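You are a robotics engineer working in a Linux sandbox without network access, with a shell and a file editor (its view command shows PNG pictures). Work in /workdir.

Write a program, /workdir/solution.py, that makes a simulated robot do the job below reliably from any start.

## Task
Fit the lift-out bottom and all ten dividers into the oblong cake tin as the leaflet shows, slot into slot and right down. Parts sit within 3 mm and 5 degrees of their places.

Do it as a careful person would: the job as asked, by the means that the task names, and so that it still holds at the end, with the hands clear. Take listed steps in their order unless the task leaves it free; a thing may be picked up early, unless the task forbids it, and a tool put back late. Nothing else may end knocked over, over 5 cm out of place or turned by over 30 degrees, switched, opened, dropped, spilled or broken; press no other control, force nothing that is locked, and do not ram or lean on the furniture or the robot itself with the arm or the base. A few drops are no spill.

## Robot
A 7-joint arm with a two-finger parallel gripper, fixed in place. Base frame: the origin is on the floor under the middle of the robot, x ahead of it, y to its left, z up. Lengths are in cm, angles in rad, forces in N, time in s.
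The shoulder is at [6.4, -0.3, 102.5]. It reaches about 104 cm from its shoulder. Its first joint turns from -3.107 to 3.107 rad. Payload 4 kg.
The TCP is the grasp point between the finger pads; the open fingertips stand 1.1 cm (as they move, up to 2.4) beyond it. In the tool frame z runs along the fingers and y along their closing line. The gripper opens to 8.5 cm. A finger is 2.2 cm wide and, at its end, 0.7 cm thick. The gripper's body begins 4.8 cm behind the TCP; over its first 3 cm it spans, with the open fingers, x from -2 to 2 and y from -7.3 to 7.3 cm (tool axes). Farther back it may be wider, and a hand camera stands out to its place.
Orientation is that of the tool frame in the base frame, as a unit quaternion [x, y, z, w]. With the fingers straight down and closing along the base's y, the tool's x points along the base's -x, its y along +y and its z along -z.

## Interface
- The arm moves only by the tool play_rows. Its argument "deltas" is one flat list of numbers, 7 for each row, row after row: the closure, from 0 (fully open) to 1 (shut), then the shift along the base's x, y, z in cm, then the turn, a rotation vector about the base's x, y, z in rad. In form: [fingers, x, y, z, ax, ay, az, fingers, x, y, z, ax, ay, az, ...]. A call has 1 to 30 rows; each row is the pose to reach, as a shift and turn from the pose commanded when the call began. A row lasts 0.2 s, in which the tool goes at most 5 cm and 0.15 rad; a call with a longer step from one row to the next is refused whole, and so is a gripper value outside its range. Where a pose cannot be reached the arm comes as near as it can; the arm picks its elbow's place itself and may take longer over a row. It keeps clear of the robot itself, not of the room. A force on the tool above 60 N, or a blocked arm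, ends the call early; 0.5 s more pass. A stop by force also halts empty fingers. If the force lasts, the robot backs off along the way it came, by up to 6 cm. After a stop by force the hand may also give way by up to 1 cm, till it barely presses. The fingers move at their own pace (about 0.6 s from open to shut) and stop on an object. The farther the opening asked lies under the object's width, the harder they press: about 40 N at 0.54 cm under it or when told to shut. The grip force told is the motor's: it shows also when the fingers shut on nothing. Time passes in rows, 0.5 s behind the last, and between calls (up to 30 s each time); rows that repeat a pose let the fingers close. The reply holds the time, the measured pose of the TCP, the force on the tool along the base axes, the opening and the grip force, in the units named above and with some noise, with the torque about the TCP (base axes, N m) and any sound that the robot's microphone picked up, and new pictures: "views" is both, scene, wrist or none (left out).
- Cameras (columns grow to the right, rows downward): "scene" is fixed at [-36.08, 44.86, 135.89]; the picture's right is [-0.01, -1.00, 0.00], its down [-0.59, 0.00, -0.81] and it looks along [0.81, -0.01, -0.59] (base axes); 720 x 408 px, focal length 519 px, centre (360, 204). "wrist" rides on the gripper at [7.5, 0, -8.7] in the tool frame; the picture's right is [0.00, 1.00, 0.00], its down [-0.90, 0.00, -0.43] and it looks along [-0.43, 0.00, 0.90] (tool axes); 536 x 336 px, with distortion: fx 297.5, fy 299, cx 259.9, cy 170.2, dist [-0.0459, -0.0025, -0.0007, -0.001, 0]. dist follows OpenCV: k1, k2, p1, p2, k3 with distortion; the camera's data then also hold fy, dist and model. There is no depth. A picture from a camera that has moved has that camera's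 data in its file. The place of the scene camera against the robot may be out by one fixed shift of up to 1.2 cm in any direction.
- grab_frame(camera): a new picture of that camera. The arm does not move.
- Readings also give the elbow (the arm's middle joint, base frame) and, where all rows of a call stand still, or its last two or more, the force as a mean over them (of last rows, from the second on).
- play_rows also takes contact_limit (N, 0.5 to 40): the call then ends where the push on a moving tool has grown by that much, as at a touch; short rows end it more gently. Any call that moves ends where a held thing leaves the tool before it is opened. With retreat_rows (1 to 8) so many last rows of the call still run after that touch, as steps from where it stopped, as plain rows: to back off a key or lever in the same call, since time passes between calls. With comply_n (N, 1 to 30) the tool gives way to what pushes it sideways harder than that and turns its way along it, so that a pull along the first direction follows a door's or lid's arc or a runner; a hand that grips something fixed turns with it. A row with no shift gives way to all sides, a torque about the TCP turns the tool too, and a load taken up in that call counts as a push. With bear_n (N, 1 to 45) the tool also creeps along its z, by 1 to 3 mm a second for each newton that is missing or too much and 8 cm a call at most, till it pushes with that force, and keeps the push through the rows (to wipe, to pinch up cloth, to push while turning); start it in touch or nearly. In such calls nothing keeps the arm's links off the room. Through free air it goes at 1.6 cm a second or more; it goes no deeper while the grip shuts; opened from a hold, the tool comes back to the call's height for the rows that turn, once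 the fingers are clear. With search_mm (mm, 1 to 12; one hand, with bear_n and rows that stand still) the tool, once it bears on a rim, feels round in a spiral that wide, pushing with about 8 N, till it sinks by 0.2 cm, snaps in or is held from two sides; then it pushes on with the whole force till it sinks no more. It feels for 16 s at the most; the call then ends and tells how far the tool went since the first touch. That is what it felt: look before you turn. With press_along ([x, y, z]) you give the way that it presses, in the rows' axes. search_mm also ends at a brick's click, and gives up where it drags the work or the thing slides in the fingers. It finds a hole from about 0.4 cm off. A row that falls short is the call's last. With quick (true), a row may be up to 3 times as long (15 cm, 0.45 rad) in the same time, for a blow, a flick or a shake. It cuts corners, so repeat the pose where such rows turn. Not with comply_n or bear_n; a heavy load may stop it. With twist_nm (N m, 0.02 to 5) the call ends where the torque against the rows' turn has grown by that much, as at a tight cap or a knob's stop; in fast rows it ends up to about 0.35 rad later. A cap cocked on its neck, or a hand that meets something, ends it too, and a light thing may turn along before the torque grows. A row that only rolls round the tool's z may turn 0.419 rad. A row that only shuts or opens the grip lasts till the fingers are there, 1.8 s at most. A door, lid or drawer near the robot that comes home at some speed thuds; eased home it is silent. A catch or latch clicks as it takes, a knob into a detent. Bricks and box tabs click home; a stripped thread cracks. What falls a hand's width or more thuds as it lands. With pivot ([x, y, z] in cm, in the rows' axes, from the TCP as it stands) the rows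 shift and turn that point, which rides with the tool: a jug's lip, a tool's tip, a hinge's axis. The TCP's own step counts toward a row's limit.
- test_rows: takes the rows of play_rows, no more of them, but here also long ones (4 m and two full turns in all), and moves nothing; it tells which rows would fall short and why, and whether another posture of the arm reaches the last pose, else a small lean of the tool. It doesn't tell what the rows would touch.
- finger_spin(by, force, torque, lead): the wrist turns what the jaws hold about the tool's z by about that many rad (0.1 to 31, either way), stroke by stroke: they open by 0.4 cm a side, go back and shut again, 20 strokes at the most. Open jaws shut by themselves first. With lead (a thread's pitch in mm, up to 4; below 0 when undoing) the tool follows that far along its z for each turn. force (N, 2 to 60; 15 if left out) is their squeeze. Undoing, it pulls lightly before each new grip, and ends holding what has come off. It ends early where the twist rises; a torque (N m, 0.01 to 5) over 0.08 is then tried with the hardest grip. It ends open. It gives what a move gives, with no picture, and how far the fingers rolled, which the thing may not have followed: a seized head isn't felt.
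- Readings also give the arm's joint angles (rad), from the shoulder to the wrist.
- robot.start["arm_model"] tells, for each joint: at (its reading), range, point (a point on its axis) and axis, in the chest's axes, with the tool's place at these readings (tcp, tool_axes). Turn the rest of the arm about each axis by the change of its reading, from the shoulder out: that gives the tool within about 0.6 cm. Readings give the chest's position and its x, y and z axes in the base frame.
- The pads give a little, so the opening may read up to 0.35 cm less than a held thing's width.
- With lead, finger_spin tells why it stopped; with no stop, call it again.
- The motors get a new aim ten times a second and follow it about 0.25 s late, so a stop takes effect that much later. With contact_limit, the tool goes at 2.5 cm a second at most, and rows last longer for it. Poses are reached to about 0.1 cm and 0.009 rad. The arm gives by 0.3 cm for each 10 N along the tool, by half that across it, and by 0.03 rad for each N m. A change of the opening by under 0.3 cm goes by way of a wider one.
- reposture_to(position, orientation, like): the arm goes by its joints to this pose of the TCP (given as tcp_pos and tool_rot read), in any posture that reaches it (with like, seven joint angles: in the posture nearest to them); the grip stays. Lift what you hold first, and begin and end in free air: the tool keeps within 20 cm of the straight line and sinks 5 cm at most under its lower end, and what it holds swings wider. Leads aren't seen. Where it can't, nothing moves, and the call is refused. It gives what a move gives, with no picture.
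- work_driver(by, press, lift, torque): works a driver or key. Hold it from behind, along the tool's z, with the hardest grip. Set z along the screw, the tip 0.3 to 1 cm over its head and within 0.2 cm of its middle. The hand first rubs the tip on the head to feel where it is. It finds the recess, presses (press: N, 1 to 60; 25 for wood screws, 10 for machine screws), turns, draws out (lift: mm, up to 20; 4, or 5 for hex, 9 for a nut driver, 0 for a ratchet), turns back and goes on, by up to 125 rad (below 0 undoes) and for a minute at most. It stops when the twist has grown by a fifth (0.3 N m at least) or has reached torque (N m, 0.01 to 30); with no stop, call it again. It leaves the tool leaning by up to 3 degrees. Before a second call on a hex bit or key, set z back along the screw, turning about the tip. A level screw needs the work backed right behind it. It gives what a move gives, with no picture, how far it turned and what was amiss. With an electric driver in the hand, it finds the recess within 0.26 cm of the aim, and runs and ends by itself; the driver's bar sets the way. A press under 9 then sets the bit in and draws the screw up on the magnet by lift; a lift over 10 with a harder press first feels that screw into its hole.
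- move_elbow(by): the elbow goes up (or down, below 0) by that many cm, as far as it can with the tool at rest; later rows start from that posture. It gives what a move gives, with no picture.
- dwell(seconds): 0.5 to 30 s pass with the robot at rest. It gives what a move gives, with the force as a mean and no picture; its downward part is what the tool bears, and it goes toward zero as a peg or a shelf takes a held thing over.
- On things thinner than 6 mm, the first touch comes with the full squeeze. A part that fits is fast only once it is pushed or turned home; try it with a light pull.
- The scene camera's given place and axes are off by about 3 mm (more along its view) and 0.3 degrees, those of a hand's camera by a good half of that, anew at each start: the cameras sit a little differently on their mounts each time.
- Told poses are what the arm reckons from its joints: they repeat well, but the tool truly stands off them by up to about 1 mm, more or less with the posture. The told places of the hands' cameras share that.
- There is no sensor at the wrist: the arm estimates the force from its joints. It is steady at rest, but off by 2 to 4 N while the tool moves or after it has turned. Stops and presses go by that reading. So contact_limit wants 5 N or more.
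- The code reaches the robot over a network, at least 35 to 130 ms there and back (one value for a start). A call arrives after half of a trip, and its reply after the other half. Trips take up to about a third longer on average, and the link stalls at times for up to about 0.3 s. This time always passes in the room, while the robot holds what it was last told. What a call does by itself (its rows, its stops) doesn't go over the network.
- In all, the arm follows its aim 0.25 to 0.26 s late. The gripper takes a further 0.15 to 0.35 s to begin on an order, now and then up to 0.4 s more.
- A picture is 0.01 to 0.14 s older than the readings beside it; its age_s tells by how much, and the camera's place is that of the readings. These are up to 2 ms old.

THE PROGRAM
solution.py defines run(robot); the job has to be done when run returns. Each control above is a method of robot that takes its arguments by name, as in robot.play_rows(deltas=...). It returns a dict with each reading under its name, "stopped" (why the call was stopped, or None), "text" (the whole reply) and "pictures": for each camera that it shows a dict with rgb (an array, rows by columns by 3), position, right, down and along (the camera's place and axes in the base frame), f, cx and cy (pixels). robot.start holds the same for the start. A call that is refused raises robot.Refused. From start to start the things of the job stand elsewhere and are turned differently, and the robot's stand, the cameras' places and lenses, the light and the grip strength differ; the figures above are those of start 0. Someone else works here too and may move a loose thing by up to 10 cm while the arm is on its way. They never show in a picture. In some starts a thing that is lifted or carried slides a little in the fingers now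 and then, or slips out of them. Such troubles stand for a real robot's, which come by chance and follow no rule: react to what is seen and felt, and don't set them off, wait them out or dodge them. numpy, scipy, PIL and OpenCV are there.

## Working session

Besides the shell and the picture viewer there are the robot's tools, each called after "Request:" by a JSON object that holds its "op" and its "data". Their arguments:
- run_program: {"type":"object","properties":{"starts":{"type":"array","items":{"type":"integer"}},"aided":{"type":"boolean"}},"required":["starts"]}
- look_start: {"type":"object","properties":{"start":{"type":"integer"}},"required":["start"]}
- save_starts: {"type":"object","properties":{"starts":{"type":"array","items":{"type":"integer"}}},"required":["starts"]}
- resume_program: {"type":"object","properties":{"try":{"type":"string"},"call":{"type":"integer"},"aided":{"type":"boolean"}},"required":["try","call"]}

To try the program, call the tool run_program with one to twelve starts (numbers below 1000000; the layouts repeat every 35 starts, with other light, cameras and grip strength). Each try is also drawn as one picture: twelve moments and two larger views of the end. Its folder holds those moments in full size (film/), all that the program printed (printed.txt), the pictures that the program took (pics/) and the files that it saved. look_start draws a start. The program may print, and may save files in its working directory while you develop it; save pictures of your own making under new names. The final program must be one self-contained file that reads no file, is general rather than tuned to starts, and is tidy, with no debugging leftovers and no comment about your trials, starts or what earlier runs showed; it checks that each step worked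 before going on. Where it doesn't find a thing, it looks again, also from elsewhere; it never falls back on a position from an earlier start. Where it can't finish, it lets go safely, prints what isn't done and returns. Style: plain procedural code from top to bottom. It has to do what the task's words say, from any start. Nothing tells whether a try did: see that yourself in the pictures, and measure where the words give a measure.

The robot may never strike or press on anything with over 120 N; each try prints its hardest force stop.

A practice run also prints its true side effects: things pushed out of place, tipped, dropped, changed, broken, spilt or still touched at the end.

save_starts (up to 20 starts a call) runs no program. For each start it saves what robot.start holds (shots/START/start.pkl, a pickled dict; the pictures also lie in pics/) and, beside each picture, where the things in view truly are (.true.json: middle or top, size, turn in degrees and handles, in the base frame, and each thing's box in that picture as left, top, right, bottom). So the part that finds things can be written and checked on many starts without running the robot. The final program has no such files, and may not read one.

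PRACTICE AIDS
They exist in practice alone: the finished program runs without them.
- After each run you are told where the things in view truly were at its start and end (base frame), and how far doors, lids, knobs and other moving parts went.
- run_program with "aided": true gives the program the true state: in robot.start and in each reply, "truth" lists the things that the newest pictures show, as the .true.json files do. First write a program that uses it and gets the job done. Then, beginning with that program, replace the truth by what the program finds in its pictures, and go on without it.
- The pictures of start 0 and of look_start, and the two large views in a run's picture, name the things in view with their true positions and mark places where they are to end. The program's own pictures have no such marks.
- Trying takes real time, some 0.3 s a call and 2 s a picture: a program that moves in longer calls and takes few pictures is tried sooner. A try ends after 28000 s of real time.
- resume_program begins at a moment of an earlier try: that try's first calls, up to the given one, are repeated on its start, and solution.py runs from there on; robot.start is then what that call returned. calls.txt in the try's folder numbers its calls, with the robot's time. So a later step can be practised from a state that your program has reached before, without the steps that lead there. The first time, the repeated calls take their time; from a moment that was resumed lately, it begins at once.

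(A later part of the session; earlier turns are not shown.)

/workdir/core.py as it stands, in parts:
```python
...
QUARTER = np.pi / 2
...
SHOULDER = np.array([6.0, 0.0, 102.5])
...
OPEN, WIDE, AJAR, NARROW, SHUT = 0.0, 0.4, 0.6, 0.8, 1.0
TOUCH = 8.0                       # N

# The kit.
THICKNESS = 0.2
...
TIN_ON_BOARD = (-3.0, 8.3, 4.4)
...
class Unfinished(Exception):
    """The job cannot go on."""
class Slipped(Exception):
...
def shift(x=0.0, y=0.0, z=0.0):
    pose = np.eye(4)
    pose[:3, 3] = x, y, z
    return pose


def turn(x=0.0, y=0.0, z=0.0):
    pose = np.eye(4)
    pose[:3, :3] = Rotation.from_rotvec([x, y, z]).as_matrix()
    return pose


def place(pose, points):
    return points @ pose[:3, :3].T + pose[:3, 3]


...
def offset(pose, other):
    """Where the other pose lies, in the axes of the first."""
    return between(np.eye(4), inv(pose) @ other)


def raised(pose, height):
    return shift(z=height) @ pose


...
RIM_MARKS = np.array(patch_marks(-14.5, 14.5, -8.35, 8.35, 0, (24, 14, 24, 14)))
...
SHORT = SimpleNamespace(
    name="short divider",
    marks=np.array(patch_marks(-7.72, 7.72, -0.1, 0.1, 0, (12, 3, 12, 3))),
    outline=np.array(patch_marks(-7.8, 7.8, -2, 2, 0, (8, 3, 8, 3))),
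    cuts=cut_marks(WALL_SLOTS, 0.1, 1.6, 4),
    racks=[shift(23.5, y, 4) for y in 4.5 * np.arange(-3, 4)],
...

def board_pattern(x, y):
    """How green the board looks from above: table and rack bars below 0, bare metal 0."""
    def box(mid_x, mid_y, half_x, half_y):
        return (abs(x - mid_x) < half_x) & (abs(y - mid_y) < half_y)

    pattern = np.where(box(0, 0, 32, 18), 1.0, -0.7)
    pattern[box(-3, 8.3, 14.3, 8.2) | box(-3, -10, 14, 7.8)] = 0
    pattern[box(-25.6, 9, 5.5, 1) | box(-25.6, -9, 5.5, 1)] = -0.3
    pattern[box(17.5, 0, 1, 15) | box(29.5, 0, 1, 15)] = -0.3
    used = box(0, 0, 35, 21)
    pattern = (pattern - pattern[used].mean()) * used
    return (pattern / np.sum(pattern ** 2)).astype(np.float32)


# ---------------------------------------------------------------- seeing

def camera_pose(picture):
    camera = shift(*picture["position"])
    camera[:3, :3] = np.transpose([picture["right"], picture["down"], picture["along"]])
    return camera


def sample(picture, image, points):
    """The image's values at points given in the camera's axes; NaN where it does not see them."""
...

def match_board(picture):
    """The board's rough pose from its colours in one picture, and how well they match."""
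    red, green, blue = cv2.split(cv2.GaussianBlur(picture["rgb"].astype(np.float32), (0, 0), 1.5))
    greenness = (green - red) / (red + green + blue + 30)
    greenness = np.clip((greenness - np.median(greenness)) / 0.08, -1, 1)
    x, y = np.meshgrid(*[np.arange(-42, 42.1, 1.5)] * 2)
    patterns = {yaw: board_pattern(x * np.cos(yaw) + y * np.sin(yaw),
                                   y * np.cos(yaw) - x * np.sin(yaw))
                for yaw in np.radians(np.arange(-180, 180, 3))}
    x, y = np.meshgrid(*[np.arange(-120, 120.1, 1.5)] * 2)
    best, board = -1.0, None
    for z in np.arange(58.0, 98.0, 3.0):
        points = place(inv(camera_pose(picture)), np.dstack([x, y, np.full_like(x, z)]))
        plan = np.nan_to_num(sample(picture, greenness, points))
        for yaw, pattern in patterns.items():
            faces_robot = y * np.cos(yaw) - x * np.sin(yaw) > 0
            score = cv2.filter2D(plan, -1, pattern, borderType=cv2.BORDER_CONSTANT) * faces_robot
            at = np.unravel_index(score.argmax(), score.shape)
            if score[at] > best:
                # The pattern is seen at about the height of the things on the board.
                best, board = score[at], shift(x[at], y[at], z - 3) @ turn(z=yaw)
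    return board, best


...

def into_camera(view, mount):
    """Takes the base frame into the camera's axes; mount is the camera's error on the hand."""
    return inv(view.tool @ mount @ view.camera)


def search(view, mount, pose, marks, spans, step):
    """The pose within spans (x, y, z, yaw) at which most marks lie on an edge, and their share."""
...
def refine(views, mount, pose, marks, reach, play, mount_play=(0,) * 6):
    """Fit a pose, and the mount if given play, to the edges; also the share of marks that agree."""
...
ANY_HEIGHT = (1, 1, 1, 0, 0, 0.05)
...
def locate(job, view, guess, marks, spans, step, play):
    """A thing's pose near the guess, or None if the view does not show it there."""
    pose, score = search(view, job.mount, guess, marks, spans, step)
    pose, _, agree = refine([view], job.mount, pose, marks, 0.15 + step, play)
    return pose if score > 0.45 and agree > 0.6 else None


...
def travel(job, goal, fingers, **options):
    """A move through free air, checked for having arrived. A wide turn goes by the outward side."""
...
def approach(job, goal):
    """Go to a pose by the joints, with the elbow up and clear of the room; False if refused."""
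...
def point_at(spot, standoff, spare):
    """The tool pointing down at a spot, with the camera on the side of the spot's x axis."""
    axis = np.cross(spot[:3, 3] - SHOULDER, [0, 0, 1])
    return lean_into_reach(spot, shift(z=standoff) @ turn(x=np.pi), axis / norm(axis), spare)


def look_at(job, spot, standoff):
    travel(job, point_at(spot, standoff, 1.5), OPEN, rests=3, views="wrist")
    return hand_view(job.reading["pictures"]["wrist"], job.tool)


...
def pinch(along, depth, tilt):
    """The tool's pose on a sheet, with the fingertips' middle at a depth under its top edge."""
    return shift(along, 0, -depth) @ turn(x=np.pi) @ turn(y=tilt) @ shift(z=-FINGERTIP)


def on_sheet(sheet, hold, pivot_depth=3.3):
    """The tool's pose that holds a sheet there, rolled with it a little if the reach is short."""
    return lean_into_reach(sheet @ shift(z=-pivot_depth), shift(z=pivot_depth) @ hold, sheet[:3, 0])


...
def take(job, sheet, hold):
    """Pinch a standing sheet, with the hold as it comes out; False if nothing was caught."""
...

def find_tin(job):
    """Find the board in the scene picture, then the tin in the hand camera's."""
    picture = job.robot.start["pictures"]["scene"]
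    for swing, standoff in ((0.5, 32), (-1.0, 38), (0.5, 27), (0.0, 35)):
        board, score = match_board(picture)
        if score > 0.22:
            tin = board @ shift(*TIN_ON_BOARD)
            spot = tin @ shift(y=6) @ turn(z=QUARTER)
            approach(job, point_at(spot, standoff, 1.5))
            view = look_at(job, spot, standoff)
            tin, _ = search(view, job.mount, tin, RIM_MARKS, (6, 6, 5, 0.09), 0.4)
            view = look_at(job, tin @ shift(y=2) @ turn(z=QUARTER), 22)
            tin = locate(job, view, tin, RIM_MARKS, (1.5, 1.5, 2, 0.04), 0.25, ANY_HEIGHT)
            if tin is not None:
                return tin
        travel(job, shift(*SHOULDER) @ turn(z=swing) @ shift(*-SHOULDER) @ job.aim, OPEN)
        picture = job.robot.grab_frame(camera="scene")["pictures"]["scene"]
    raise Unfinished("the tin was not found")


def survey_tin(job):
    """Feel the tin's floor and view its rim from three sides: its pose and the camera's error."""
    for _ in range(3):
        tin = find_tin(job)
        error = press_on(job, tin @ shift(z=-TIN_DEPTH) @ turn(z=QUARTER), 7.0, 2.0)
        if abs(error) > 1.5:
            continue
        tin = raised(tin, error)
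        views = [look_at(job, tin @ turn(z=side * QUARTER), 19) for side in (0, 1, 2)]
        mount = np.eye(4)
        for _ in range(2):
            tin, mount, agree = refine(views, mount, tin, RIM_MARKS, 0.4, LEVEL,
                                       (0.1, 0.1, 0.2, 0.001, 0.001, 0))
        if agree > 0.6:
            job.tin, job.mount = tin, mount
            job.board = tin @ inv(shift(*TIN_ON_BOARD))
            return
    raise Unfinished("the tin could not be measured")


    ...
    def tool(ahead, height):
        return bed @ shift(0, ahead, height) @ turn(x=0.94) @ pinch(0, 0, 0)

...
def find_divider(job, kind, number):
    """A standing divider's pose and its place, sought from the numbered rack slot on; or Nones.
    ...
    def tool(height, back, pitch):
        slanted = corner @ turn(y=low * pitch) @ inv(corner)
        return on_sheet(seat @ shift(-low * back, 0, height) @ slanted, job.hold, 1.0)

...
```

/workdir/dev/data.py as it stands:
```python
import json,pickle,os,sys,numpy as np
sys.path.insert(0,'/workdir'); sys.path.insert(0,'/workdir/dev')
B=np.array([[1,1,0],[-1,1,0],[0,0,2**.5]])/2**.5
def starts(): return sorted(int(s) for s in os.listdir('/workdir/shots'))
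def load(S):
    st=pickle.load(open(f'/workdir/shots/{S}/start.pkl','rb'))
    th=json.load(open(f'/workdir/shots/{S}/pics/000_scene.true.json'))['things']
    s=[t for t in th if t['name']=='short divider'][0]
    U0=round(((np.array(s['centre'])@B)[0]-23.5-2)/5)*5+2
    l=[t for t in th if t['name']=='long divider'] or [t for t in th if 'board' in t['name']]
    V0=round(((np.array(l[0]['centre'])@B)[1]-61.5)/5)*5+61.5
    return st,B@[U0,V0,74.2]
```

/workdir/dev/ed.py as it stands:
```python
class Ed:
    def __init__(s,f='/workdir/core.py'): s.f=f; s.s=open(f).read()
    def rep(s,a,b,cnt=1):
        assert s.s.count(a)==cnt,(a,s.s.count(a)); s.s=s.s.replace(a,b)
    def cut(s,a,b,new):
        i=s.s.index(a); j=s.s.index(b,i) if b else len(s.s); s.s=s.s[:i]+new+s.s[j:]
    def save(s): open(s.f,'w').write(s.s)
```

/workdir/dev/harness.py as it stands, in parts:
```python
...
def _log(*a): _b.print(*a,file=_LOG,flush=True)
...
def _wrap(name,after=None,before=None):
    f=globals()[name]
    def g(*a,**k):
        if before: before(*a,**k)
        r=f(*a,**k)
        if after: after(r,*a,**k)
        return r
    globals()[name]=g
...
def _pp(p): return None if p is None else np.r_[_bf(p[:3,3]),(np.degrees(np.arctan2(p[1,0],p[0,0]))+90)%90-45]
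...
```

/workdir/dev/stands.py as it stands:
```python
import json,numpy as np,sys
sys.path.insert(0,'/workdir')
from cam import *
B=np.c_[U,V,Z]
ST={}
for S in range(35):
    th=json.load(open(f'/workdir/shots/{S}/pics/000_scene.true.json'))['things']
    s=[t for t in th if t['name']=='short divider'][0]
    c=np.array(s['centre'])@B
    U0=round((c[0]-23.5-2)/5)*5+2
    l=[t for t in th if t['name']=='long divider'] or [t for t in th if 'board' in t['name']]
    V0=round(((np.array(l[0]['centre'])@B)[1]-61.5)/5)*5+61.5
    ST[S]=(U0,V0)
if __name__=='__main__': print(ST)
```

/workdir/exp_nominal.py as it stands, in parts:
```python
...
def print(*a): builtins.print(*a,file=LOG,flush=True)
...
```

```bash
cd /workdir && cat > dev/edit23.py <<'EOF'
import sys
sys.path.insert(0, 'dev')
from ed import Ed
e = Ed()
e.rep('''TOUCH = 8.0                       # N
''', '''TOUCH = 8.0                       # N
LOOKOUT = 110.0                   # the hand stays this high until it has seen the tin
''')
e.cut('def board_pattern(x, y):', '# ---------------------------------------------------------------- seeing', '''def board_patterns(yaw):
    """How green and how bright the board looks from above, on a grid of 2 cm."""
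    grid = np.arange(-42, 43, 2.0)
    points = np.dstack(np.meshgrid(grid, grid)) @ turn(z=yaw)[:2, :2]

    def box(x, y, half_x, half_y):
        return np.all(abs(points - (x, y)) < (half_x, half_y), axis=2)

    used = box(0, 0, 35, 21)
    metal = box(-3, 8.3, 14.3, 8.2) | box(-3, -10, 14, 7.8)
    bars = box(-25.6, 9, 5.5, 1) | box(-25.6, -9, 5.5, 1) | box(17.5, 0, 1, 15) | box(29.5, 0, 1, 15)
    patterns = []
    for *shades, table in ((-0.3, 0.0, 1.0, -0.7), (-0.5, 1.0, -1.0, -0.3)):
        pattern = np.select([bars, metal, box(0, 0, 32, 18)], shades, table)
        pattern = (pattern - pattern[used].mean()) * used
        patterns.append(pattern / np.sum(pattern ** 2))
    return patterns


''')
e.cut('def match_board(picture):', 'def into_camera(view, mount):', '''def without_fingers(picture, image):
    """The image with NaN where the open fingers stand in a hand camera's picture."""
    finger = np.array([(100, 245), (100, 212), (135, 212), (280, 320), (280, 340), (120, 340)])
    for side in (-1, 1):
        cv2.fillPoly(image, [(finger * [side, 1] + [picture["cx"], 0]).astype(np.int32)], np.nan)
    return image


def colour_maps(camera, picture):
    """A picture's greenness and brightness, each from -1 to 1 about its median."""
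    red, green, blue = cv2.split(cv2.GaussianBlur(picture["rgb"].astype(np.float32), (0, 0), 1.5))
    maps = [np.clip(image - np.median(image), -1, 1)
            for image in (12.5 * (green - red) / (red + green + blue + 30), 2 * np.log(blue + 10))]
    return [without_fingers(picture, image) for image in maps] if camera == "wrist" else maps


def match_board(pictures):
    """The board's rough pose from (camera, picture) pairs, and how well its colours match there."""
    maps = [(picture, colour_maps(camera, picture)) for camera, picture in pictures]
    x, y = np.meshgrid(*[np.arange(-120, 121, 2.0)] * 2)
    patterns = {yaw: board_patterns(yaw) for yaw in np.radians(np.arange(-180, 180, 3))}
    best, board = -1.0, None
    for z in np.arange(58.0, 98.0, 3.0):
        points = np.dstack([x, y, np.full_like(x, z)])
        seen = np.array([[sample(picture, image, place(inv(camera_pose(picture)), points))
                          for image in images] for picture, images in maps])
        plans = np.nansum(seen, axis=0) / np.maximum(np.isfinite(seen).sum(axis=0), 1)
        for yaw in patterns:
            green, bright = [cv2.filter2D(plan, -1, pattern, borderType=cv2.BORDER_CONSTANT).clip(0)
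                             for plan, pattern in zip(plans, patterns[yaw])]
            faces_robot = y * np.cos(yaw) - x * np.sin(yaw) > 0
            score = np.sqrt(green * bright) * faces_robot * (np.hypot(x, y) < 80)
            at = np.unravel_index(score.argmax(), score.shape)
            if score[at] > best:
                # The patterns are seen at about half the height of the things on the board.
                best, board = score[at], shift(x[at], y[at], z - 2) @ turn(z=yaw)
    return board, best


def hand_view(picture, tool):
    """A hand camera picture's blue channel, in which metal is bright, and the camera's place."""
    blue = cv2.GaussianBlur(picture["rgb"][..., 2].astype(np.float32), (0, 0), 0.6)
    return SimpleNamespace(picture=picture, blue=without_fingers(picture, blue), tool=tool,
                           camera=inv(tool) @ camera_pose(picture))


''')
e.cut('def find_tin(job):', 'def survey_tin(job):', '''def look_out(job, board, swing):
    """New pictures, with the hand high up and near the robot, looking out beside the board."""
    x, y, _ = board[:3, 3] - SHOULDER
    lookout = (shift(*SHOULDER[:2], LOOKOUT) @ turn(z=np.arctan2(y, x) + swing) @ shift(45)
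               @ turn(x=np.pi) @ turn(y=0.6))
    approach(job, lookout)
    travel(job, lookout, OPEN, rests=3, views="both")
    return job.reading["pictures"].items()


def sight_tin(job, tin):
    """The tin's pose near a guess, or None. The hand goes lower only once it has seen the rim."""
    spot = tin @ shift(y=6) @ turn(z=QUARTER)
    standoff = max(32, LOOKOUT - spot[2, 3])
    approach(job, point_at(spot, standoff, 1.5))
    view = look_at(job, spot, standoff)
    tin, score = search(view, job.mount, tin, RIM_MARKS, (6, 6, 5, 0.09), 0.4)
    if score < 0.6:
        return None
    view = look_at(job, tin @ shift(y=2) @ turn(z=QUARTER), 22)
    return locate(job, view, tin, RIM_MARKS, (1.5, 1.5, 2, 0.04), 0.25, ANY_HEIGHT)


def find_tin(job):
    """Find the board by its colours, then the tin on it by its rim."""
    pictures = list(job.robot.start["pictures"].items())
    for swing in (0.0, -0.4, 0.4, 0.0):
        board, score = match_board(pictures)
        if score > 0.27:
            tin = sight_tin(job, board @ shift(*TIN_ON_BOARD))
            if tin is not None:
                return tin
        pictures += look_out(job, board, swing)
    raise Unfinished("the tin was not found")


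''')
e.save()
EOF
python3 dev/edit23.py; awk 'length>100' core.py
cat > dev/mb5.py <<'EOF'
import sys,time; sys.path.insert(0,'/workdir/dev')
from data import *
from core import *
from multiprocessing import Pool
cv2.setNumThreads(1)
np.set_printoptions(suppress=True,precision=2,linewidth=200)
def one(S):
    st,b=load(S); bd,sc=match_board(list(st['pictures'].items()))
    return [S,sc,*((bd[:3,3]-b)@B),np.degrees(np.arctan2(bd[1,0],bd[0,0]))+45]
if __name__=='__main__':
    t0=time.time(); R=np.array(Pool(2).map(one,starts())); print(time.time()-t0)
    print('mean',R.mean(0),'\nmin',R.min(0),'\nmax',R.max(0)); print(R[np.argsort(R[:,1])[:5]]); np.save('/workdir/dev/mb5.npy',R)
EOF
timeout 570 python3 dev/mb5.py
```

```text
    bars = box(-25.6, 9, 5.5, 1) | box(-25.6, -9, 5.5, 1) | box(17.5, 0, 1, 15) | box(29.5, 0, 1, 15)
234.9773268699646
mean [187.96   0.54   0.17  -0.65  -0.07  -0.  ] 
min [ 0.    0.38 -2.1  -3.52 -3.2  -3.  ] 
max [298.     0.65   3.76   1.38   5.8    3.  ]
[[279.     0.38   2.24  -3.52   2.8   -0.  ]
 [266.     0.38   0.83  -0.59  -0.2   -0.  ]
 [294.     0.43  -0.59  -0.03  -0.2   -0.  ]
 [128.     0.43   1.59  -0.03  -3.2   -0.  ]
 [ 27.     0.43   0.07  -2.86  -0.2   -0.  ]]/workdir/core.py:202: RuntimeWarning: overflow encountered in cast
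  return cv2.remap(image, col.astype(np.float32), row.astype(np.float32), cv2.INTER_LINEAR,
```

```bash
cd /workdir && cat > dev/edit24.py <<'EOF'
import sys
sys.path.insert(0, 'dev')
from ed import Ed
e = Ed()
e.rep('''    col[(points[..., 2] <= 0) | (r2 > 2)] = -9
''', '''    outside = (points[..., 2] <= 0) | (r2 > 2)
    col[outside] = row[outside] = -9
''')
e.rep('''    bars = box(-25.6, 9, 5.5, 1) | box(-25.6, -9, 5.5, 1) | box(17.5, 0, 1, 15) | box(29.5, 0, 1, 15)
''', '''    bars = (box(-25.6, 9, 5.5, 1) | box(-25.6, -9, 5.5, 1)
            | box(17.5, 0, 1, 15) | box(29.5, 0, 1, 15))
''')
e.rep('(6, 6, 5, 0.09), 0.4)', '(6, 6, 7.5, 0.09), 0.4)')
e.save()
EOF
python3 dev/edit24.py
cat > dev/mb6.py <<'EOF'
import sys,time,glob; sys.path.insert(0,'/workdir/dev')
from data import *
from core import *
from stands import ST
from PIL import Image
from multiprocessing import Pool
cv2.setNumThreads(1)
np.set_printoptions(suppress=True,precision=2,linewidth=200)
def one(d):
    S=int(d.split('start')[1]); rng=np.random.default_rng(S)
    f=sorted(glob.glob(d+'/pics/*_wrist.json'))
    if len(f)<2 or S==128: return None
    p=json.load(open(f[1])); p['rgb']=np.array(Image.open(f[1][:-4]+'png').convert('RGB'))
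    if p['position'][2]<113: return None
    v=hand_view(p,np.eye(4)); tin=shift(*(B@[*ST[S%35],74.2]))@turn(z=-np.pi/4)@shift(*TIN_ON_BOARD)
    g=tin@shift(*rng.uniform([-4,-4,-4],[4,3,6]))@turn(z=rng.choice([-.052,0,.052]))
    t,s=search(v,np.eye(4),g,RIM_MARKS,(6,6,7.5,.09),.4)
    fs=[]
    for k in range(3):
        a=rng.uniform(0,6.28); g=tin@shift(*(rng.uniform(12,30)*np.array([np.cos(a),np.sin(a)])),rng.uniform(-19,10))@turn(z=rng.choice([0,0,np.pi/2]))
        t2,s2=search(v,np.eye(4),g,RIM_MARKS,(6,6,7.5,.09),.4); fs.append([s2,*offset(tin,t2)[:3]])
    return [S,s,*offset(tin,t)[[0,1,2,5]],*max(fs)]
if __name__=='__main__':
    ds={int(d.split('start')[1]):d for d in sorted(glob.glob('/workdir/runs/0[2-5]*_start*')) if os.path.exists(d+'/pics/003_wrist.json')}
    t0=time.time(); R=np.array([r for r in Pool(2).map(one,list(ds.values())) if r]); print(len(R),time.time()-t0)
    print('mean',R.mean(0),'\nmin',R.min(0),'\nmax',R.max(0)); print(R[np.argsort(R[:,1])[:5]]); print(R[np.argsort(-R[:,6])[:8]])
EOF
timeout 570 python3 dev/mb6.py
```

```text
43 87.13026356697083
mean [69.67  0.93  0.04  0.15 -0.09  0.    0.53 -2.66 -6.75 -5.68] 
min [  0.     0.68  -0.52  -0.21  -6.6   -0.     0.33 -27.55 -21.05 -24.82] 
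max [127.     1.     2.07   0.79   1.18   0.     0.87  31.83  20.58  11.78]
[[126.     0.68  -0.21  -0.02   0.66  -0.     0.45  14.03  -8.75 -22.56]
 [123.     0.69   2.07   0.35  -6.6    0.     0.37   7.56  20.58  10.18]
 [ 10.     0.7    0.05   0.25   0.28   0.     0.45 -16.4    1.26  -6.22]
 [120.     0.72  -0.18   0.16   0.11   0.     0.49 -17.94   0.83  -8.54]
 [127.     0.72   1.55   0.53  -5.81  -0.     0.38   7.77 -10.69 -24.82]]
[[105.     1.    -0.09   0.14   0.17   0.     0.87   1.57 -19.89  -8.12]
 [110.     1.     0.23  -0.18  -0.07  -0.     0.86   1.93 -19.15  -6.88]
 [118.     1.    -0.05   0.38   1.18  -0.     0.78   2.2  -19.33  -6.63]
 [111.     0.74   0.43   0.79   0.26   0.     0.72   2.28 -19.1   -6.14]
 [109.     1.     0.27   0.29   0.3    0.     0.68 -26.59  -4.62 -12.18]
 [117.     1.     0.44   0.18   0.44  -0.     0.68 -11.79   0.17   0.44]
 [ 19.     1.    -0.51   0.08   0.34  -0.     0.66 -12.3    0.19   0.37]
 [119.     1.    -0.35  -0.08   0.99   0.     0.63  -0.71 -16.42  -1.86]]
```

```bash
cd /workdir && python3 - <<'EOF'
from PIL import Image
W=Image.new('RGB',(1610,672))
for k,s in enumerate((123,127,126)):
    for j,n in enumerate(('003','004')):
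        W.paste(Image.open(f'runs/050_start{s}/pics/{n}_wrist.png'),(k*537,j*336))
W.save('dev/m.png')
EOF
```

```text
(no output)
```

View /workdir/dev/m.png

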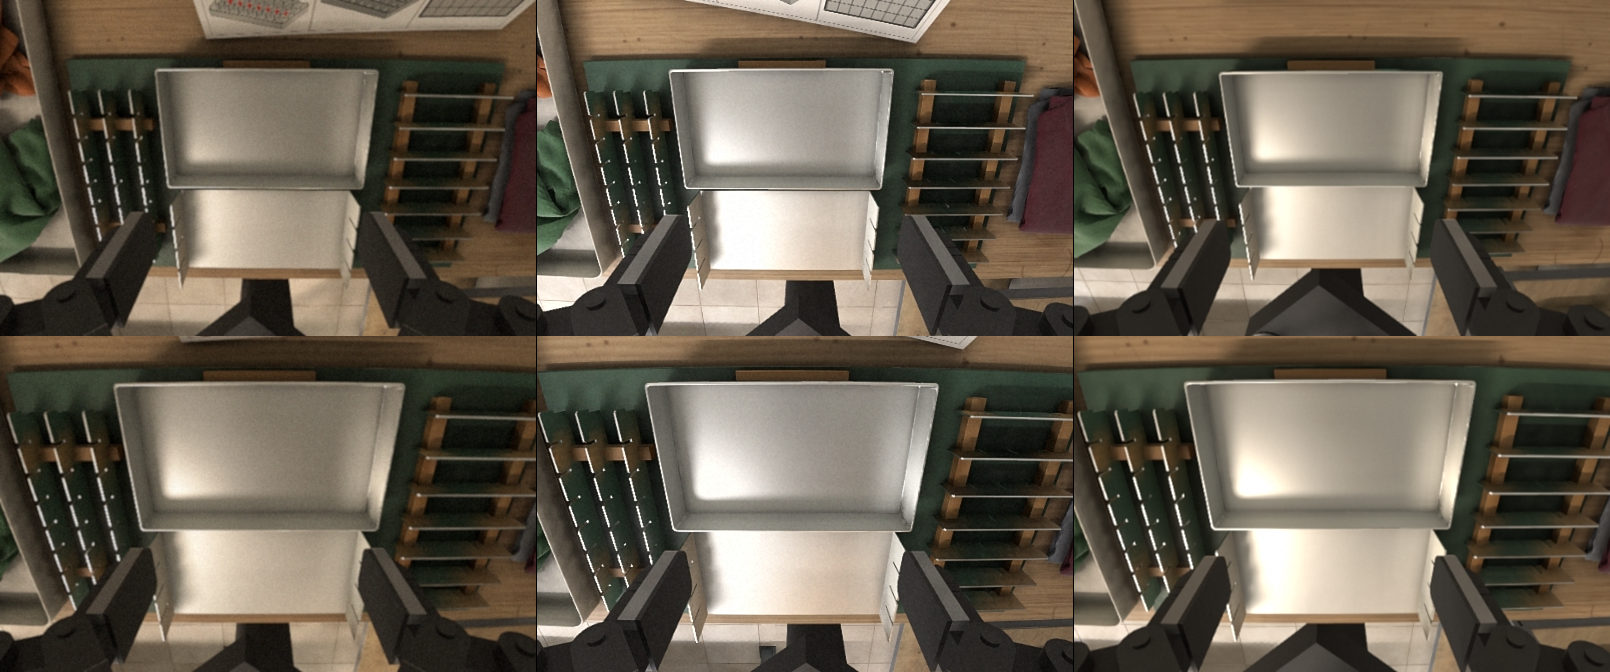

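```bash
cd /workdir && cat > dev/mb7.py <<'EOF'
import sys,time,glob; sys.path.insert(0,'/workdir/dev')
from data import *
import core
from core import *
from stands import ST
from PIL import Image
from multiprocessing import Pool
cv2.setNumThreads(1)
np.set_printoptions(suppress=True,precision=2,linewidth=200)
THREE=RIM_MARKS[24:]
def ld(f):
    p=json.load(open(f)); p['rgb']=np.array(Image.open(f[:-4]+'png').convert('RGB')); return p
def one(d):
    S=int(d.split('start')[1]); rng=np.random.default_rng(S)
    f=sorted(glob.glob(d+'/pics/*_wrist.json'))
    if len(f)<3 or S==128: return None
    p=ld(f[1])
    if p['position'][2]<113: return None
    v=hand_view(p,np.eye(4)); tin=shift(*(B@[*ST[S%35],74.2]))@turn(z=-np.pi/4)@shift(*TIN_ON_BOARD)
    out=[S]
    t,s=search(v,np.eye(4),tin@shift(*rng.uniform(-.4,.4,3)),THREE,(4,4,2,.03),.4); out+=[s,*offset(tin,t)[:3]]
    t,s=search(v,np.eye(4),tin@shift(0,0,-7.6)@shift(*rng.uniform(-.4,.4,3)),THREE,(6,6,4.1,.06),.4); out+=[s]
    t,s=search(v,np.eye(4),tin@shift(0,0,7.6)@shift(*rng.uniform(-.4,.4,3)),THREE,(6,6,4.1,.06),.4); out+=[s]
    v=hand_view(ld(f[2]),np.eye(4))
    for m in (RIM_MARKS,THREE):
        t,s=search(v,np.eye(4),tin@shift(*rng.uniform(-.8,.8,3)),m,(1.5,1.5,2,.04),.25); t,_,a=refine([v],np.eye(4),t,m,.4,ANY_HEIGHT); out+=[s,a,offset(tin,t)[2]]
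    return out
if __name__=='__main__':
    ds={int(d.split('start')[1]):d for d in sorted(glob.glob('/workdir/runs/0[1-5]*_start*')) if os.path.exists(d+'/pics/003_wrist.json')}
    t0=time.time(); R=np.array([r for r in Pool(2).map(one,list(ds.values())) if r]); print(len(R),time.time()-t0)
    print('mean',R.mean(0),'\nmin ',R.min(0),'\nmax ',R.max(0)); print(R[np.argsort(R[:,1]-R[:,5])[:5]]); print(R[np.argsort(R[:,8])[:5]])
EOF
timeout 570 python3 dev/mb7.py
```

```text
55 21.005967617034912
mean [58.82  1.   -0.06  0.16  0.12  0.89  0.92  0.77  0.83 -0.06  0.98  1.   -0.1 ] 
min  [ 0.    1.   -0.51 -0.49 -0.8   0.83  0.86  0.59  0.7  -0.56  0.67  0.97 -1.02] 
max  [127.     1.     0.45   0.86   1.06   0.93   0.96   1.     1.     0.46   1.     1.     0.54]
[[ 24.     1.    -0.14   0.32   0.06   0.93   0.87   1.     0.82   0.21   1.     1.     0.12]
 [125.     1.    -0.12   0.39  -0.09   0.92   0.94   0.67   0.75   0.09   1.     0.98   0.07]
 [ 32.     1.    -0.27   0.86  -0.1    0.91   0.96   0.71   1.     0.05   0.69   1.    -1.02]
 [  6.     1.     0.03   0.27   0.7    0.91   0.94   0.68   0.74  -0.02   1.     1.    -0.04]
 [121.     1.     0.11   0.24  -0.54   0.91   0.91   0.97   1.    -0.     1.     1.    -0.02]]
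[[28.    1.   -0.12 -0.49  0.21  0.89  0.89  0.69  0.7  -0.19  1.    1.   -0.21]
 [ 1.    1.    0.41 -0.04 -0.28  0.9   0.96  0.71  0.72 -0.25  1.    1.   -0.28]
 [10.    1.   -0.04  0.17 -0.54  0.89  0.89  0.69  0.74 -0.09  1.    1.   -0.11]
 [29.    1.   -0.36  0.01  0.02  0.89  0.92  0.73  0.74 -0.34  1.    1.   -0.36]
 [33.    1.   -0.05  0.05  0.33  0.89  0.89  0.64  0.74  0.06  1.    0.98  0.04]]
```

```bash
cd /workdir && cat > dev/edit25.py <<'EOF'
import sys
sys.path.insert(0, 'dev')
from ed import Ed
e = Ed()
e.rep('''LEFT_RIM_MARKS = RIM_MARKS[RIM_MARKS[:, 1, 0] < -0.5]
''', '''FREE_RIM_MARKS = RIM_MARKS[RIM_MARKS[:, 1, 1] > -0.5]      # not the side that the bottom lies by
LEFT_RIM_MARKS = RIM_MARKS[RIM_MARKS[:, 1, 0] < -0.5]
''')
e.rep('''    tin, score = search(view, job.mount, tin, RIM_MARKS, (6, 6, 7.5, 0.09), 0.4)
    if score < 0.6:
        return None
    view = look_at(job, tin @ shift(y=2) @ turn(z=QUARTER), 22)
    return locate(job, view, tin, RIM_MARKS, (1.5, 1.5, 2, 0.04), 0.25, ANY_HEIGHT)
''', '''    tin, score = search(view, job.mount, tin, FREE_RIM_MARKS, (6, 6, 7.5, 0.09), 0.4)
    if score < 0.85:
        return None
    view = look_at(job, tin @ shift(y=2) @ turn(z=QUARTER), standoff - 10)
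    return locate(job, view, tin, FREE_RIM_MARKS, (1.5, 1.5, 2, 0.04), 0.25, ANY_HEIGHT)
''')
e.save()
EOF
python3 dev/edit25.py; awk 'length>100' core.py
cat > dev/e12.py <<'EOF'

# forced wrong first guesses, then the return reposture with a held short divider
_mb = match_board
_n = [0]
def match_board(pictures):
    board, score = _mb(pictures)
    _n[0] += 1
    _log('MATCH', len(pictures), _pp(board), '%.2f' % score)
    rng = np.random.default_rng(int(abs(pictures[0][1]['position'][0]) * 100) + _n[0])
    if _n[0] == 1:
        return board @ shift(-38, -8, rng.uniform(-19, 8)) @ turn(z=rng.choice([0, 0.8, -0.6])), 0.5
    if _n[0] == 2:
        return board @ shift(rng.uniform(-20, 20), rng.uniform(-20, -8), rng.uniform(-19, -10)), 0.5
    if _n[0] == 3:
        return board, 0.1
    return board, score
_wrap('sight_tin', lambda r, job, t: _log('SIGHT', _pp(t), '->', _pp(r), 'score %.2f' % _J['score'], 'z', job.tool[2, 3]))

def fit_bottom(job):
    kind = SHORT
    bed = job.board @ kind.bed
    sheet, home = find_divider(job, kind, 3)
    take(job, sheet, pinch(0, 1.3, 0))
    travel(job, on_sheet(raised(sheet, 12), job.hold), SHUT, stride=1.5)
    look = point_at(bed @ shift(5), 18, 1.5)
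    clear = bed @ shift(0, -1.25, 14) @ turn(x=0.94) @ pinch(0, 0, 0)
    low = bed @ shift(0, -1.25, 7) @ turn(x=0.94) @ pinch(0, 0, 0)
    travel(job, look, SHUT)
    for k in range(2):
        if not approach(job, clear) and not approach(job, raised(clear, 6)):
            break
        travel(job, low, SHUT, stride=2); travel(job, clear, SHUT, stride=2)
        for name, g in (('look', look), ('look', look), ('up5', raised(look, 5)), ('up10', raised(look, 10)), ('over', point_at(bed, 20, 1.5)), ('over', point_at(bed @ shift(0, -8), 24, 1.5))):
            r = approach(job, g); _log('RETURN', name, r)
            if r: break
        else:
            travel(job, raised(clear, 8), SHUT)
            for name, g in (('Hlook', look), ('Hup10', raised(look, 10))):
                r = approach(job, g); _log('RETURN', name, r)
                if r: break
            else: break
        travel(job, look, SHUT)
    raise ValueError('end of experiment')
EOF
sed -n 63,120p dev/harness.py | cut -c1-220; sed -i "s/^_wrap('match_board'.*$//" dev/harness.py; cat core.py dev/harness.py dev/e12.py > solution.py
```

```text
_wrap('level_divider',lambda r,job,kind,seat:_log('  LEVELLED dz %.2f'%(job.hold[2,3]-_J['hold'][2,3]),'call',job.robot.n))
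def _sl(r,job,slots):
    _J['bot']=r[2]; _log('  sight tin',offset(job.tin,r[1])[:2],'bottom',offset(job.bottom,r[2])[:2],'hold',r[0][:2,3],'b',offset(r[1],r[2])[0].round(2))
_wrap('sight_long',_sl)
_wrap('lower_bottom',lambda r,job,*a:_log('  bottom lowered',r,'call',job.robot.n))
_wrap('lies_as_seen',lambda r,job,*a:_log('  as seen',r,'%.2f'%_J['score']))
_wrap('draw_clear',lambda r,job,*a:_log('  DRAWN call',job.robot.n))
_wrap('put_back',lambda r,job,*a:_log('  PUTBACK call',job.robot.n))
def _tr(r,job,goal,fingers):
    if job.hold is not None and _J.pop('first',None) and _J['aided'] and (PROBE==2 or PROBE and _J['kind'] is LONG):
        th=_truth(); b=[t for t in th if 'bottom' in t['name']]; c=[t for t in th if 'cake tin' in t['name']]
        if b and c:
            mid=job.tool@inv(_J['hold'])@shift(z=-2)
            want=_bf(b[0]['centre'])+(inv(_J['bot'] if _J['kind'] is LONG else job.bottom)@mid)[:3,3]+[0,0,2.9]
            _log('  HELD',_near('divider',want,th),'b true',(_bf(b[0]['centre'])-_bf(c[0]['centre']))[:2],b[0]['yaw'])
_wrap('trim',_tr)
PROBE=0
_run=run
def run(robot):
    rob=_Rob(robot); _J['robot']=rob; _J['aided']='truth' in robot.start; _J['o']=np.zeros(3)
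    if _J['aided']:
        s=[t for t in robot.start['truth'] if t['name']=='short divider']
        l=[t for t in robot.start['truth'] if t['name']=='long divider']
        if s and l:
            U0=round(((np.array(s[0]['centre'])@_B)[0]-25.5)/5)*5+2; V0=round(((np.array(l[0]['centre'])@_B)[1]-61.5)/5)*5+61.5
            _J['o']=_B@[U0,V0,0]; _log('STAND',U0,V0)
    t0=_time.process_time()
    _run(rob)
    th=_truth()+_truth('wrist')
    el=np.array(_J['el']); d=norm(el[:,:2]-[44,-48],axis=1); _log('ELBOW nearest to shelf',el[d.argmin()],'%.0f'%d.min(),'maxU %.0f minU %.0f minz %.0f'%(el[:,0].max(),el[:,0].min(),el[:,2].min()))
    _log('END cpu %.0f'%(_time.process_time()-t0),sorted({(t['name'][:2],t['centre'][2],t['tilt']) for t in th if ('divider' in t['name'] or 'bottom' in t['name']) and 'board' not in t['name']}))
```

Request:
{"op": "run_program", "data": {"starts": [128,21,24,266,279,0], "aided": true}}

```text
start 128: the program crashed; ended at 131 s after 36 calls; force stops 0; side effects: short divider is still touched; picture: runs/056_start128/film.png
truly, at the start (base frame, cm): lift-out bottom middle [35.7, 44.2, 77.1], turned -45.0 degrees; long divider middle [23.8, 70.2, 76.2], turned 45.0 degrees; long divider middle [26.8, 67.2, 76.2], turned 45.0 degrees; long divider middle [29.8, 64.3, 76.2], turned 45.0 degrees; short divider middle [52.0, 23.0, 76.2], turned -45.0 degrees; short divider middle [55.2, 26.2, 76.2], turned -45.0 degrees; short divider middle [58.3, 29.3, 76.2], turned -45.0 degrees; short divider middle [61.5, 32.5, 76.2], turned -45.0 degrees; short divider middle [64.7, 35.7, 76.2], turned -45.0 degrees; short divider middle [67.9, 38.9, 76.2], turned -45.0 degrees; short divider middle [71.1, 42.1, 76.2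], turned -45.0 degrees; divider board middle [44.9, 49.1, 74.3], turned -45.0 degrees; oblong cake tin middle [48.6, 57.1, 76.4], turned -45.0 degrees
truly, at the end (base frame, cm): lift-out bottom middle [35.7, 44.2, 77.1], turned -45.0 degrees; long divider middle [23.8, 70.2, 76.2], turned 45.0 degrees; long divider middle [26.8, 67.2, 76.2], turned 45.0 degrees; long divider middle [29.8, 64.3, 76.2], turned 45.0 degrees; short divider middle [52.0, 23.0, 76.2], turned -45.0 degrees; short divider middle [55.2, 26.2, 76.2], turned -45.0 degrees; short divider middle [58.3, 29.3, 76.2], turned -45.0 degrees; short divider middle [66.2, 30.0, 90.6], turned -45.0 degrees; short divider middle [64.7, 35.7, 76.2], turned -45.0 degrees; short divider middle [67.9, 38.9, 76.2], turned -45.0 degrees; short divider middle [71.1, 42.1, 76.2], turned -45.0 degrees; folded maroon t-shirt middle [78.3, 18.5, 76.1], turned -44.0 degrees; folded grey t-shirt middle [78.6, 19.4, 74.0], turned -46.0 degrees; divider board middle [44.9, 49.1, 74.3], turned -45.0 degrees; leaflet middle [75.2, 62.1, 86.3], turned -47.0 degrees; oblong cake tin middle [48.7, 57.2, 76.4], turned -45.0 degrees
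Traceback (most recent call last):
  File "solution.py", line 1046, in run
    _run(rob)
    ~~~~^^^^^
  File "solution.py", line 948, in run
    fit_bottom(job)
    ~~~~~~~~~~^^^^^
  File "solution.py", line 1092, in fit_bottom
    raise ValueError('end of experiment')
ValueError: end of experiment

start 21: the program crashed; ended at 95 s after 28 calls; force stops 0; side effects: short divider is still touched; picture: runs/056_start21/film.png
truly, at the start (base frame, cm): lift-out bottom middle [28.6, 30.1, 77.1], turned -45.0 degrees; long divider middle [16.8, 56.1, 76.2], turned 45.0 degrees; long divider middle [19.7, 53.1, 76.2], turned 45.0 degrees; long divider middle [22.7, 50.1, 76.2], turned 45.0 degrees; short divider middle [44.9, 8.8, 76.2], turned -45.0 degrees; short divider middle [48.1, 12.0, 76.2], turned -45.0 degrees; short divider middle [51.3, 15.2, 76.2], turned -45.0 degrees; short divider middle [54.4, 18.4, 76.2], turned -45.0 degrees; short divider middle [57.6, 21.6, 76.2], turned -45.0 degrees; short divider middle [60.8, 24.7, 76.2], turned -45.0 degrees; short divider middle [64.0, 27.9, 76.2], turned -45.0 degrees; green t-shirt middle [3.3, 65.5, 76.0], its own corners (two of the hem, then the upper outer ends) [[1.6, 70.1, 73.6], [2.8, 64.0, 76.1], [3.3, 78.1, 73.6], [-4.7, 61.7, 73.5]], the middle of its top edge [15.8, 66.7, 73.7], 20% lying open; oblong cake tin middle [41.6, 43.0, 76.4], turned -45.0 degrees; divider board middle [37.8, 35.0, 74.3], turned -45.0 degrees; wash tray middle [12.2, 74.4, 75.5], turned -45.0 degrees
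truly, at the end (base frame, cm): lift-out bottom middle [28.6, 30.1, 77.1], turned -45.0 degrees; long divider middle [16.8, 56.1, 76.2], turned 45.0 degrees; long divider middle [19.7, 53.1, 76.2], turned 45.0 degrees; long divider middle [22.7, 50.1, 76.2], turned 45.0 degrees; short divider middle [44.9, 8.8, 76.2], turned -45.0 degrees; short divider middle [48.1, 12.0, 76.2], turned -45.0 degrees; short divider middle [51.3, 15.2, 76.2], turned -45.0 degrees; short divider middle [59.1, 16.1, 90.4], turned -45.0 degrees; short divider middle [57.6, 21.6, 76.2], turned -45.0 degrees; short divider middle [60.8, 24.7, 76.2], turned -45.0 degrees; short divider middle [64.0, 27.9, 76.2], turned -45.0 degrees; folded maroon t-shirt middle [71.2, 4.4, 76.1], turned -44.0 degrees; folded grey t-shirt middle [71.5, 5.3, 74.0], turned -46.0 degrees; divider board middle [37.8, 35.0, 74.3], turned -45.0 degrees; oblong cake tin middle [41.6, 43.0, 76.4], turned -45.0 degrees; leaflet middle [65.6, 58.6, 86.3], turned -43.0 degrees
Traceback (most recent call last):
  File "solution.py", line 1046, in run
    _run(rob)
    ~~~~^^^^^
  File "solution.py", line 948, in run
    fit_bottom(job)
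    ~~~~~~~~~~^^^^^
  File "solution.py", line 1092, in fit_bottom
    raise ValueError('end of experiment')
ValueError: end of experiment

start 24: the program crashed; ended at 93 s after 29 calls; force stops 0; side effects: short divider is still touched; picture: runs/056_start24/film.png
truly, at the start (base frame, cm): lift-out bottom middle [33.4, 23.6, 77.1], turned 135.0 degrees; long divider middle [20.3, 52.5, 76.2], turned 45.0 degrees; long divider middle [23.3, 49.6, 76.2], turned 45.0 degrees; long divider middle [26.2, 46.6, 76.2], turned 45.0 degrees; short divider middle [48.4, 5.3, 76.2], turned -45.0 degrees; short divider middle [51.6, 8.5, 76.2], turned -45.0 degrees; short divider middle [54.8, 11.7, 76.2], turned -45.0 degrees; short divider middle [58.0, 14.8, 76.2], turned -45.0 degrees; short divider middle [61.2, 18.0, 76.2], turned -45.0 degrees; short divider middle [64.3, 21.2, 76.2], turned -45.0 degrees; short divider middle [67.5, 24.4, 76.2], turned -45.0 degrees; folded maroon t-shirt middle [74.8, 0.8, 76.1], turned -44.0 degrees
truly, at the end (base frame, cm): lift-out bottom middle [33.4, 23.6, 77.1], turned 135.0 degrees; long divider middle [20.3, 52.5, 76.2], turned 45.0 degrees; long divider middle [23.3, 49.6, 76.2], turned 45.0 degrees; long divider middle [26.2, 46.6, 76.2], turned 45.0 degrees; short divider middle [48.4, 5.3, 76.2], turned -45.0 degrees; short divider middle [51.6, 8.5, 76.2], turned -45.0 degrees; short divider middle [54.8, 11.7, 76.2], turned -45.0 degrees; short divider middle [62.7, 12.6, 90.7], turned -45.0 degrees; short divider middle [61.2, 18.0, 76.2], turned -45.0 degrees; short divider middle [64.3, 21.2, 76.2], turned -45.0 degrees; short divider middle [67.5, 24.4, 76.2], turned -45.0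 degrees; folded maroon t-shirt middle [74.8, 0.8, 76.1], turned -44.0 degrees; folded grey t-shirt middle [75.1, 1.8, 74.0], turned -46.0 degrees; divider board middle [41.4, 31.5, 74.3], turned -45.0 degrees; oblong cake tin middle [45.1, 39.5, 76.4], turned -45.0 degrees
Traceback (most recent call last):
  File "solution.py", line 1046, in run
    _run(rob)
    ~~~~^^^^^
  File "solution.py", line 948, in run
    fit_bottom(job)
    ~~~~~~~~~~^^^^^
  File "solution.py", line 1092, in fit_bottom
    raise ValueError('end of experiment')
ValueError: end of experiment

start 266: the program crashed; ended at 97 s after 31 calls; force stops 0; side effects: short divider is still touched; picture: runs/056_start266/film.png
truly, at the start (base frame, cm): lift-out bottom middle [28.6, 30.1, 77.1], turned -45.0 degrees; long divider middle [16.8, 56.1, 76.2], turned 45.0 degrees; long divider middle [19.7, 53.1, 76.2], turned 45.0 degrees; long divider middle [22.7, 50.1, 76.2], turned 45.0 degrees; short divider middle [44.9, 8.8, 76.2], turned -45.0 degrees; short divider middle [48.1, 12.0, 76.2], turned -45.0 degrees; short divider middle [51.3, 15.2, 76.2], turned -45.0 degrees; short divider middle [54.4, 18.4, 76.2], turned -45.0 degrees; short divider middle [57.6, 21.6, 76.2], turned -45.0 degrees; short divider middle [60.8, 24.7, 76.2], turned -45.0 degrees; short divider middle [64.0, 27.9, 76.2], turned -45.0 degrees; folded maroon t-shirt middle [71.2, 4.4, 76.1], turned -44.0 degrees; folded grey t-shirt middle [71.5, 5.3, 74.0], turned -46.0 degrees; divider board middle [37.8, 35.0, 74.3], turned -45.0 degrees; oblong cake tin middle [41.6, 43.0, 76.4], turned -45.0 degrees
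truly, at the end (base frame, cm): lift-out bottom middle [28.6, 30.1, 77.1], turned -45.0 degrees; long divider middle [16.8, 56.1, 76.2], turned 45.0 degrees; long divider middle [19.7, 53.1, 76.2], turned 45.0 degrees; long divider middle [22.7, 50.1, 76.2], turned 45.0 degrees; short divider middle [44.9, 8.8, 76.2], turned -45.0 degrees; short divider middle [48.1, 12.0, 76.2], turned -45.0 degrees; short divider middle [51.3, 15.2, 76.2], turned -45.0 degrees; short divider middle [59.0, 16.1, 90.7], turned -45.0 degrees; short divider middle [57.6, 21.6, 76.2], turned -45.0 degrees; short divider middle [60.8, 24.7, 76.2], turned -45.0 degrees; short divider middle [64.0, 27.9, 76.2], turned -45.0 degrees; folded maroon t-shirt middle [71.2, 4.4, 76.1], turned -44.0 degrees; folded grey t-shirt middle [71.5, 5.3, 74.0], turned -46.0 degrees; divider board middle [37.8, 35.0, 74.3], turned -45.0 degrees; oblong cake tin middle [41.6, 43.0, 76.4], turned -45.0 degrees; leaflet middle [65.6, 58.6, 86.3], turned -43.0 degrees
Traceback (most recent call last):
  File "solution.py", line 1046, in run
    _run(rob)
    ~~~~^^^^^
  File "solution.py", line 948, in run
    fit_bottom(job)
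    ~~~~~~~~~~^^^^^
  File "solution.py", line 1092, in fit_bottom
    raise ValueError('end of experiment')
ValueError: end of experiment

start 279: the program crashed; ended at 111 s after 33 calls; force stops 0; side effects: short divider is still touched; picture: runs/056_start279/film.png
truly, at the start (base frame, cm): lift-out bottom middle [35.7, 37.1, 77.1], turned -45.0 degrees; long divider middle [23.8, 63.1, 76.2], turned 45.0 degrees; long divider middle [26.8, 60.2, 76.2], turned 45.0 degrees; long divider middle [29.8, 57.2, 76.2], turned 45.0 degrees; short divider middle [52.0, 15.9, 76.2], turned -45.0 degrees; short divider middle [55.2, 19.1, 76.2], turned -45.0 degrees; short divider middle [58.3, 22.3, 76.2], turned -45.0 degrees; short divider middle [61.5, 25.5, 76.2], turned -45.0 degrees; short divider middle [64.7, 28.6, 76.2], turned -45.0 degrees; short divider middle [67.9, 31.8, 76.2], turned -45.0 degrees; short divider middle [71.1, 35.0, 76.2], turned -45.0 degrees; folded maroon t-shirt middle [78.3, 11.4, 76.1], turned -44.0 degrees; folded grey t-shirt middle [78.6, 12.4, 74.0], turned -46.0 degrees
truly, at the end (base frame, cm): lift-out bottom middle [35.7, 37.1, 77.1], turned -45.0 degrees; long divider middle [23.8, 63.1, 76.2], turned 45.0 degrees; long divider middle [26.8, 60.2, 76.2], turned 45.0 degrees; long divider middle [29.8, 57.2, 76.2], turned 45.0 degrees; short divider middle [52.0, 15.9, 76.2], turned -45.0 degrees; short divider middle [55.2, 19.1, 76.2], turned -45.0 degrees; short divider middle [58.3, 22.3, 76.2], turned -45.0 degrees; short divider middle [66.2, 23.1, 90.3], turned -45.0 degrees; short divider middle [64.7, 28.6, 76.2], turned -45.0 degrees; short divider middle [67.9, 31.8, 76.2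], turned -45.0 degrees; short divider middle [71.1, 35.0, 76.2], turned -45.0 degrees; folded maroon t-shirt middle [78.3, 11.4, 76.1], turned -44.0 degrees; folded grey t-shirt middle [78.6, 12.4, 74.0], turned -46.0 degrees; divider board middle [44.9, 42.1, 74.3], turned -45.0 degrees; oblong cake tin middle [48.7, 50.1, 76.4], turned -45.0 degrees; leaflet middle [69.5, 64.0, 86.3], turned -54.0 degrees
Traceback (most recent call last):
  File "solution.py", line 1046, in run
    _run(rob)
    ~~~~^^^^^
  File "solution.py", line 948, in run
    fit_bottom(job)
    ~~~~~~~~~~^^^^^
  File "solution.py", line 1092, in fit_bottom
    raise ValueError('end of experiment')
ValueError: end of experiment

start 0: the program crashed; ended at 132 s after 36 calls; force stops 0; side effects: short divider is still touched; picture: runs/056_start0/film.png
truly, at the start (base frame, cm): lift-out bottom middle [28.6, 44.2, 77.1], turned -45.0 degrees; long divider middle [16.8, 70.2, 76.2], turned 45.0 degrees; long divider middle [19.7, 67.2, 76.2], turned 45.0 degrees; long divider middle [22.7, 64.3, 76.2], turned 45.0 degrees; short divider middle [44.9, 23.0, 76.2], turned -45.0 degrees; short divider middle [48.1, 26.2, 76.2], turned -45.0 degrees; short divider middle [51.3, 29.3, 76.2], turned -45.0 degrees; short divider middle [54.4, 32.5, 76.2], turned -45.0 degrees; short divider middle [57.6, 35.7, 76.2], turned -45.0 degrees; short divider middle [60.8, 38.9, 76.2], turned -45.0 degrees; short divider middle [64.0, 42.1, 76.2], turned -45.0 degrees; divider board middle [37.8, 49.1, 74.3], turned -45.0 degrees; oblong cake tin middle [41.6, 57.1, 76.4], turned -45.0 degrees
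truly, at the end (base frame, cm): lift-out bottom middle [28.6, 44.2, 77.1], turned -45.0 degrees; long divider middle [16.8, 70.2, 76.2], turned 45.0 degrees; long divider middle [19.7, 67.2, 76.2], turned 45.0 degrees; long divider middle [22.7, 64.3, 76.2], turned 45.0 degrees; short divider middle [44.9, 23.0, 76.2], turned -45.0 degrees; short divider middle [48.1, 26.2, 76.2], turned -45.0 degrees; short divider middle [51.3, 29.3, 76.2], turned -45.0 degrees; short divider middle [59.1, 30.2, 90.7], turned -45.0 degrees; short divider middle [57.6, 35.7, 76.2], turned -45.0 degrees; short divider middle [60.8, 38.9, 76.2], turned -45.0 degrees; short divider middle [64.0, 42.1, 76.2], turned -45.0 degrees; folded maroon t-shirt middle [71.2, 18.5, 76.1], turned -44.0 degrees; folded grey t-shirt middle [71.5, 19.4, 74.0], turned -46.0 degrees; divider board middle [37.8, 49.1, 74.3], turned -45.0 degrees; oblong cake tin middle [41.6, 57.1, 76.4], turned -45.0 degrees
Traceback (most recent call last):
  File "solution.py", line 1046, in run
    _run(rob)
    ~~~~^^^^^
  File "solution.py", line 948, in run
    fit_bottom(job)
    ~~~~~~~~~~^^^^^
  File "solution.py", line 1092, in fit_bottom
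    raise ValueError('end of experiment')
ValueError: end of experiment
```

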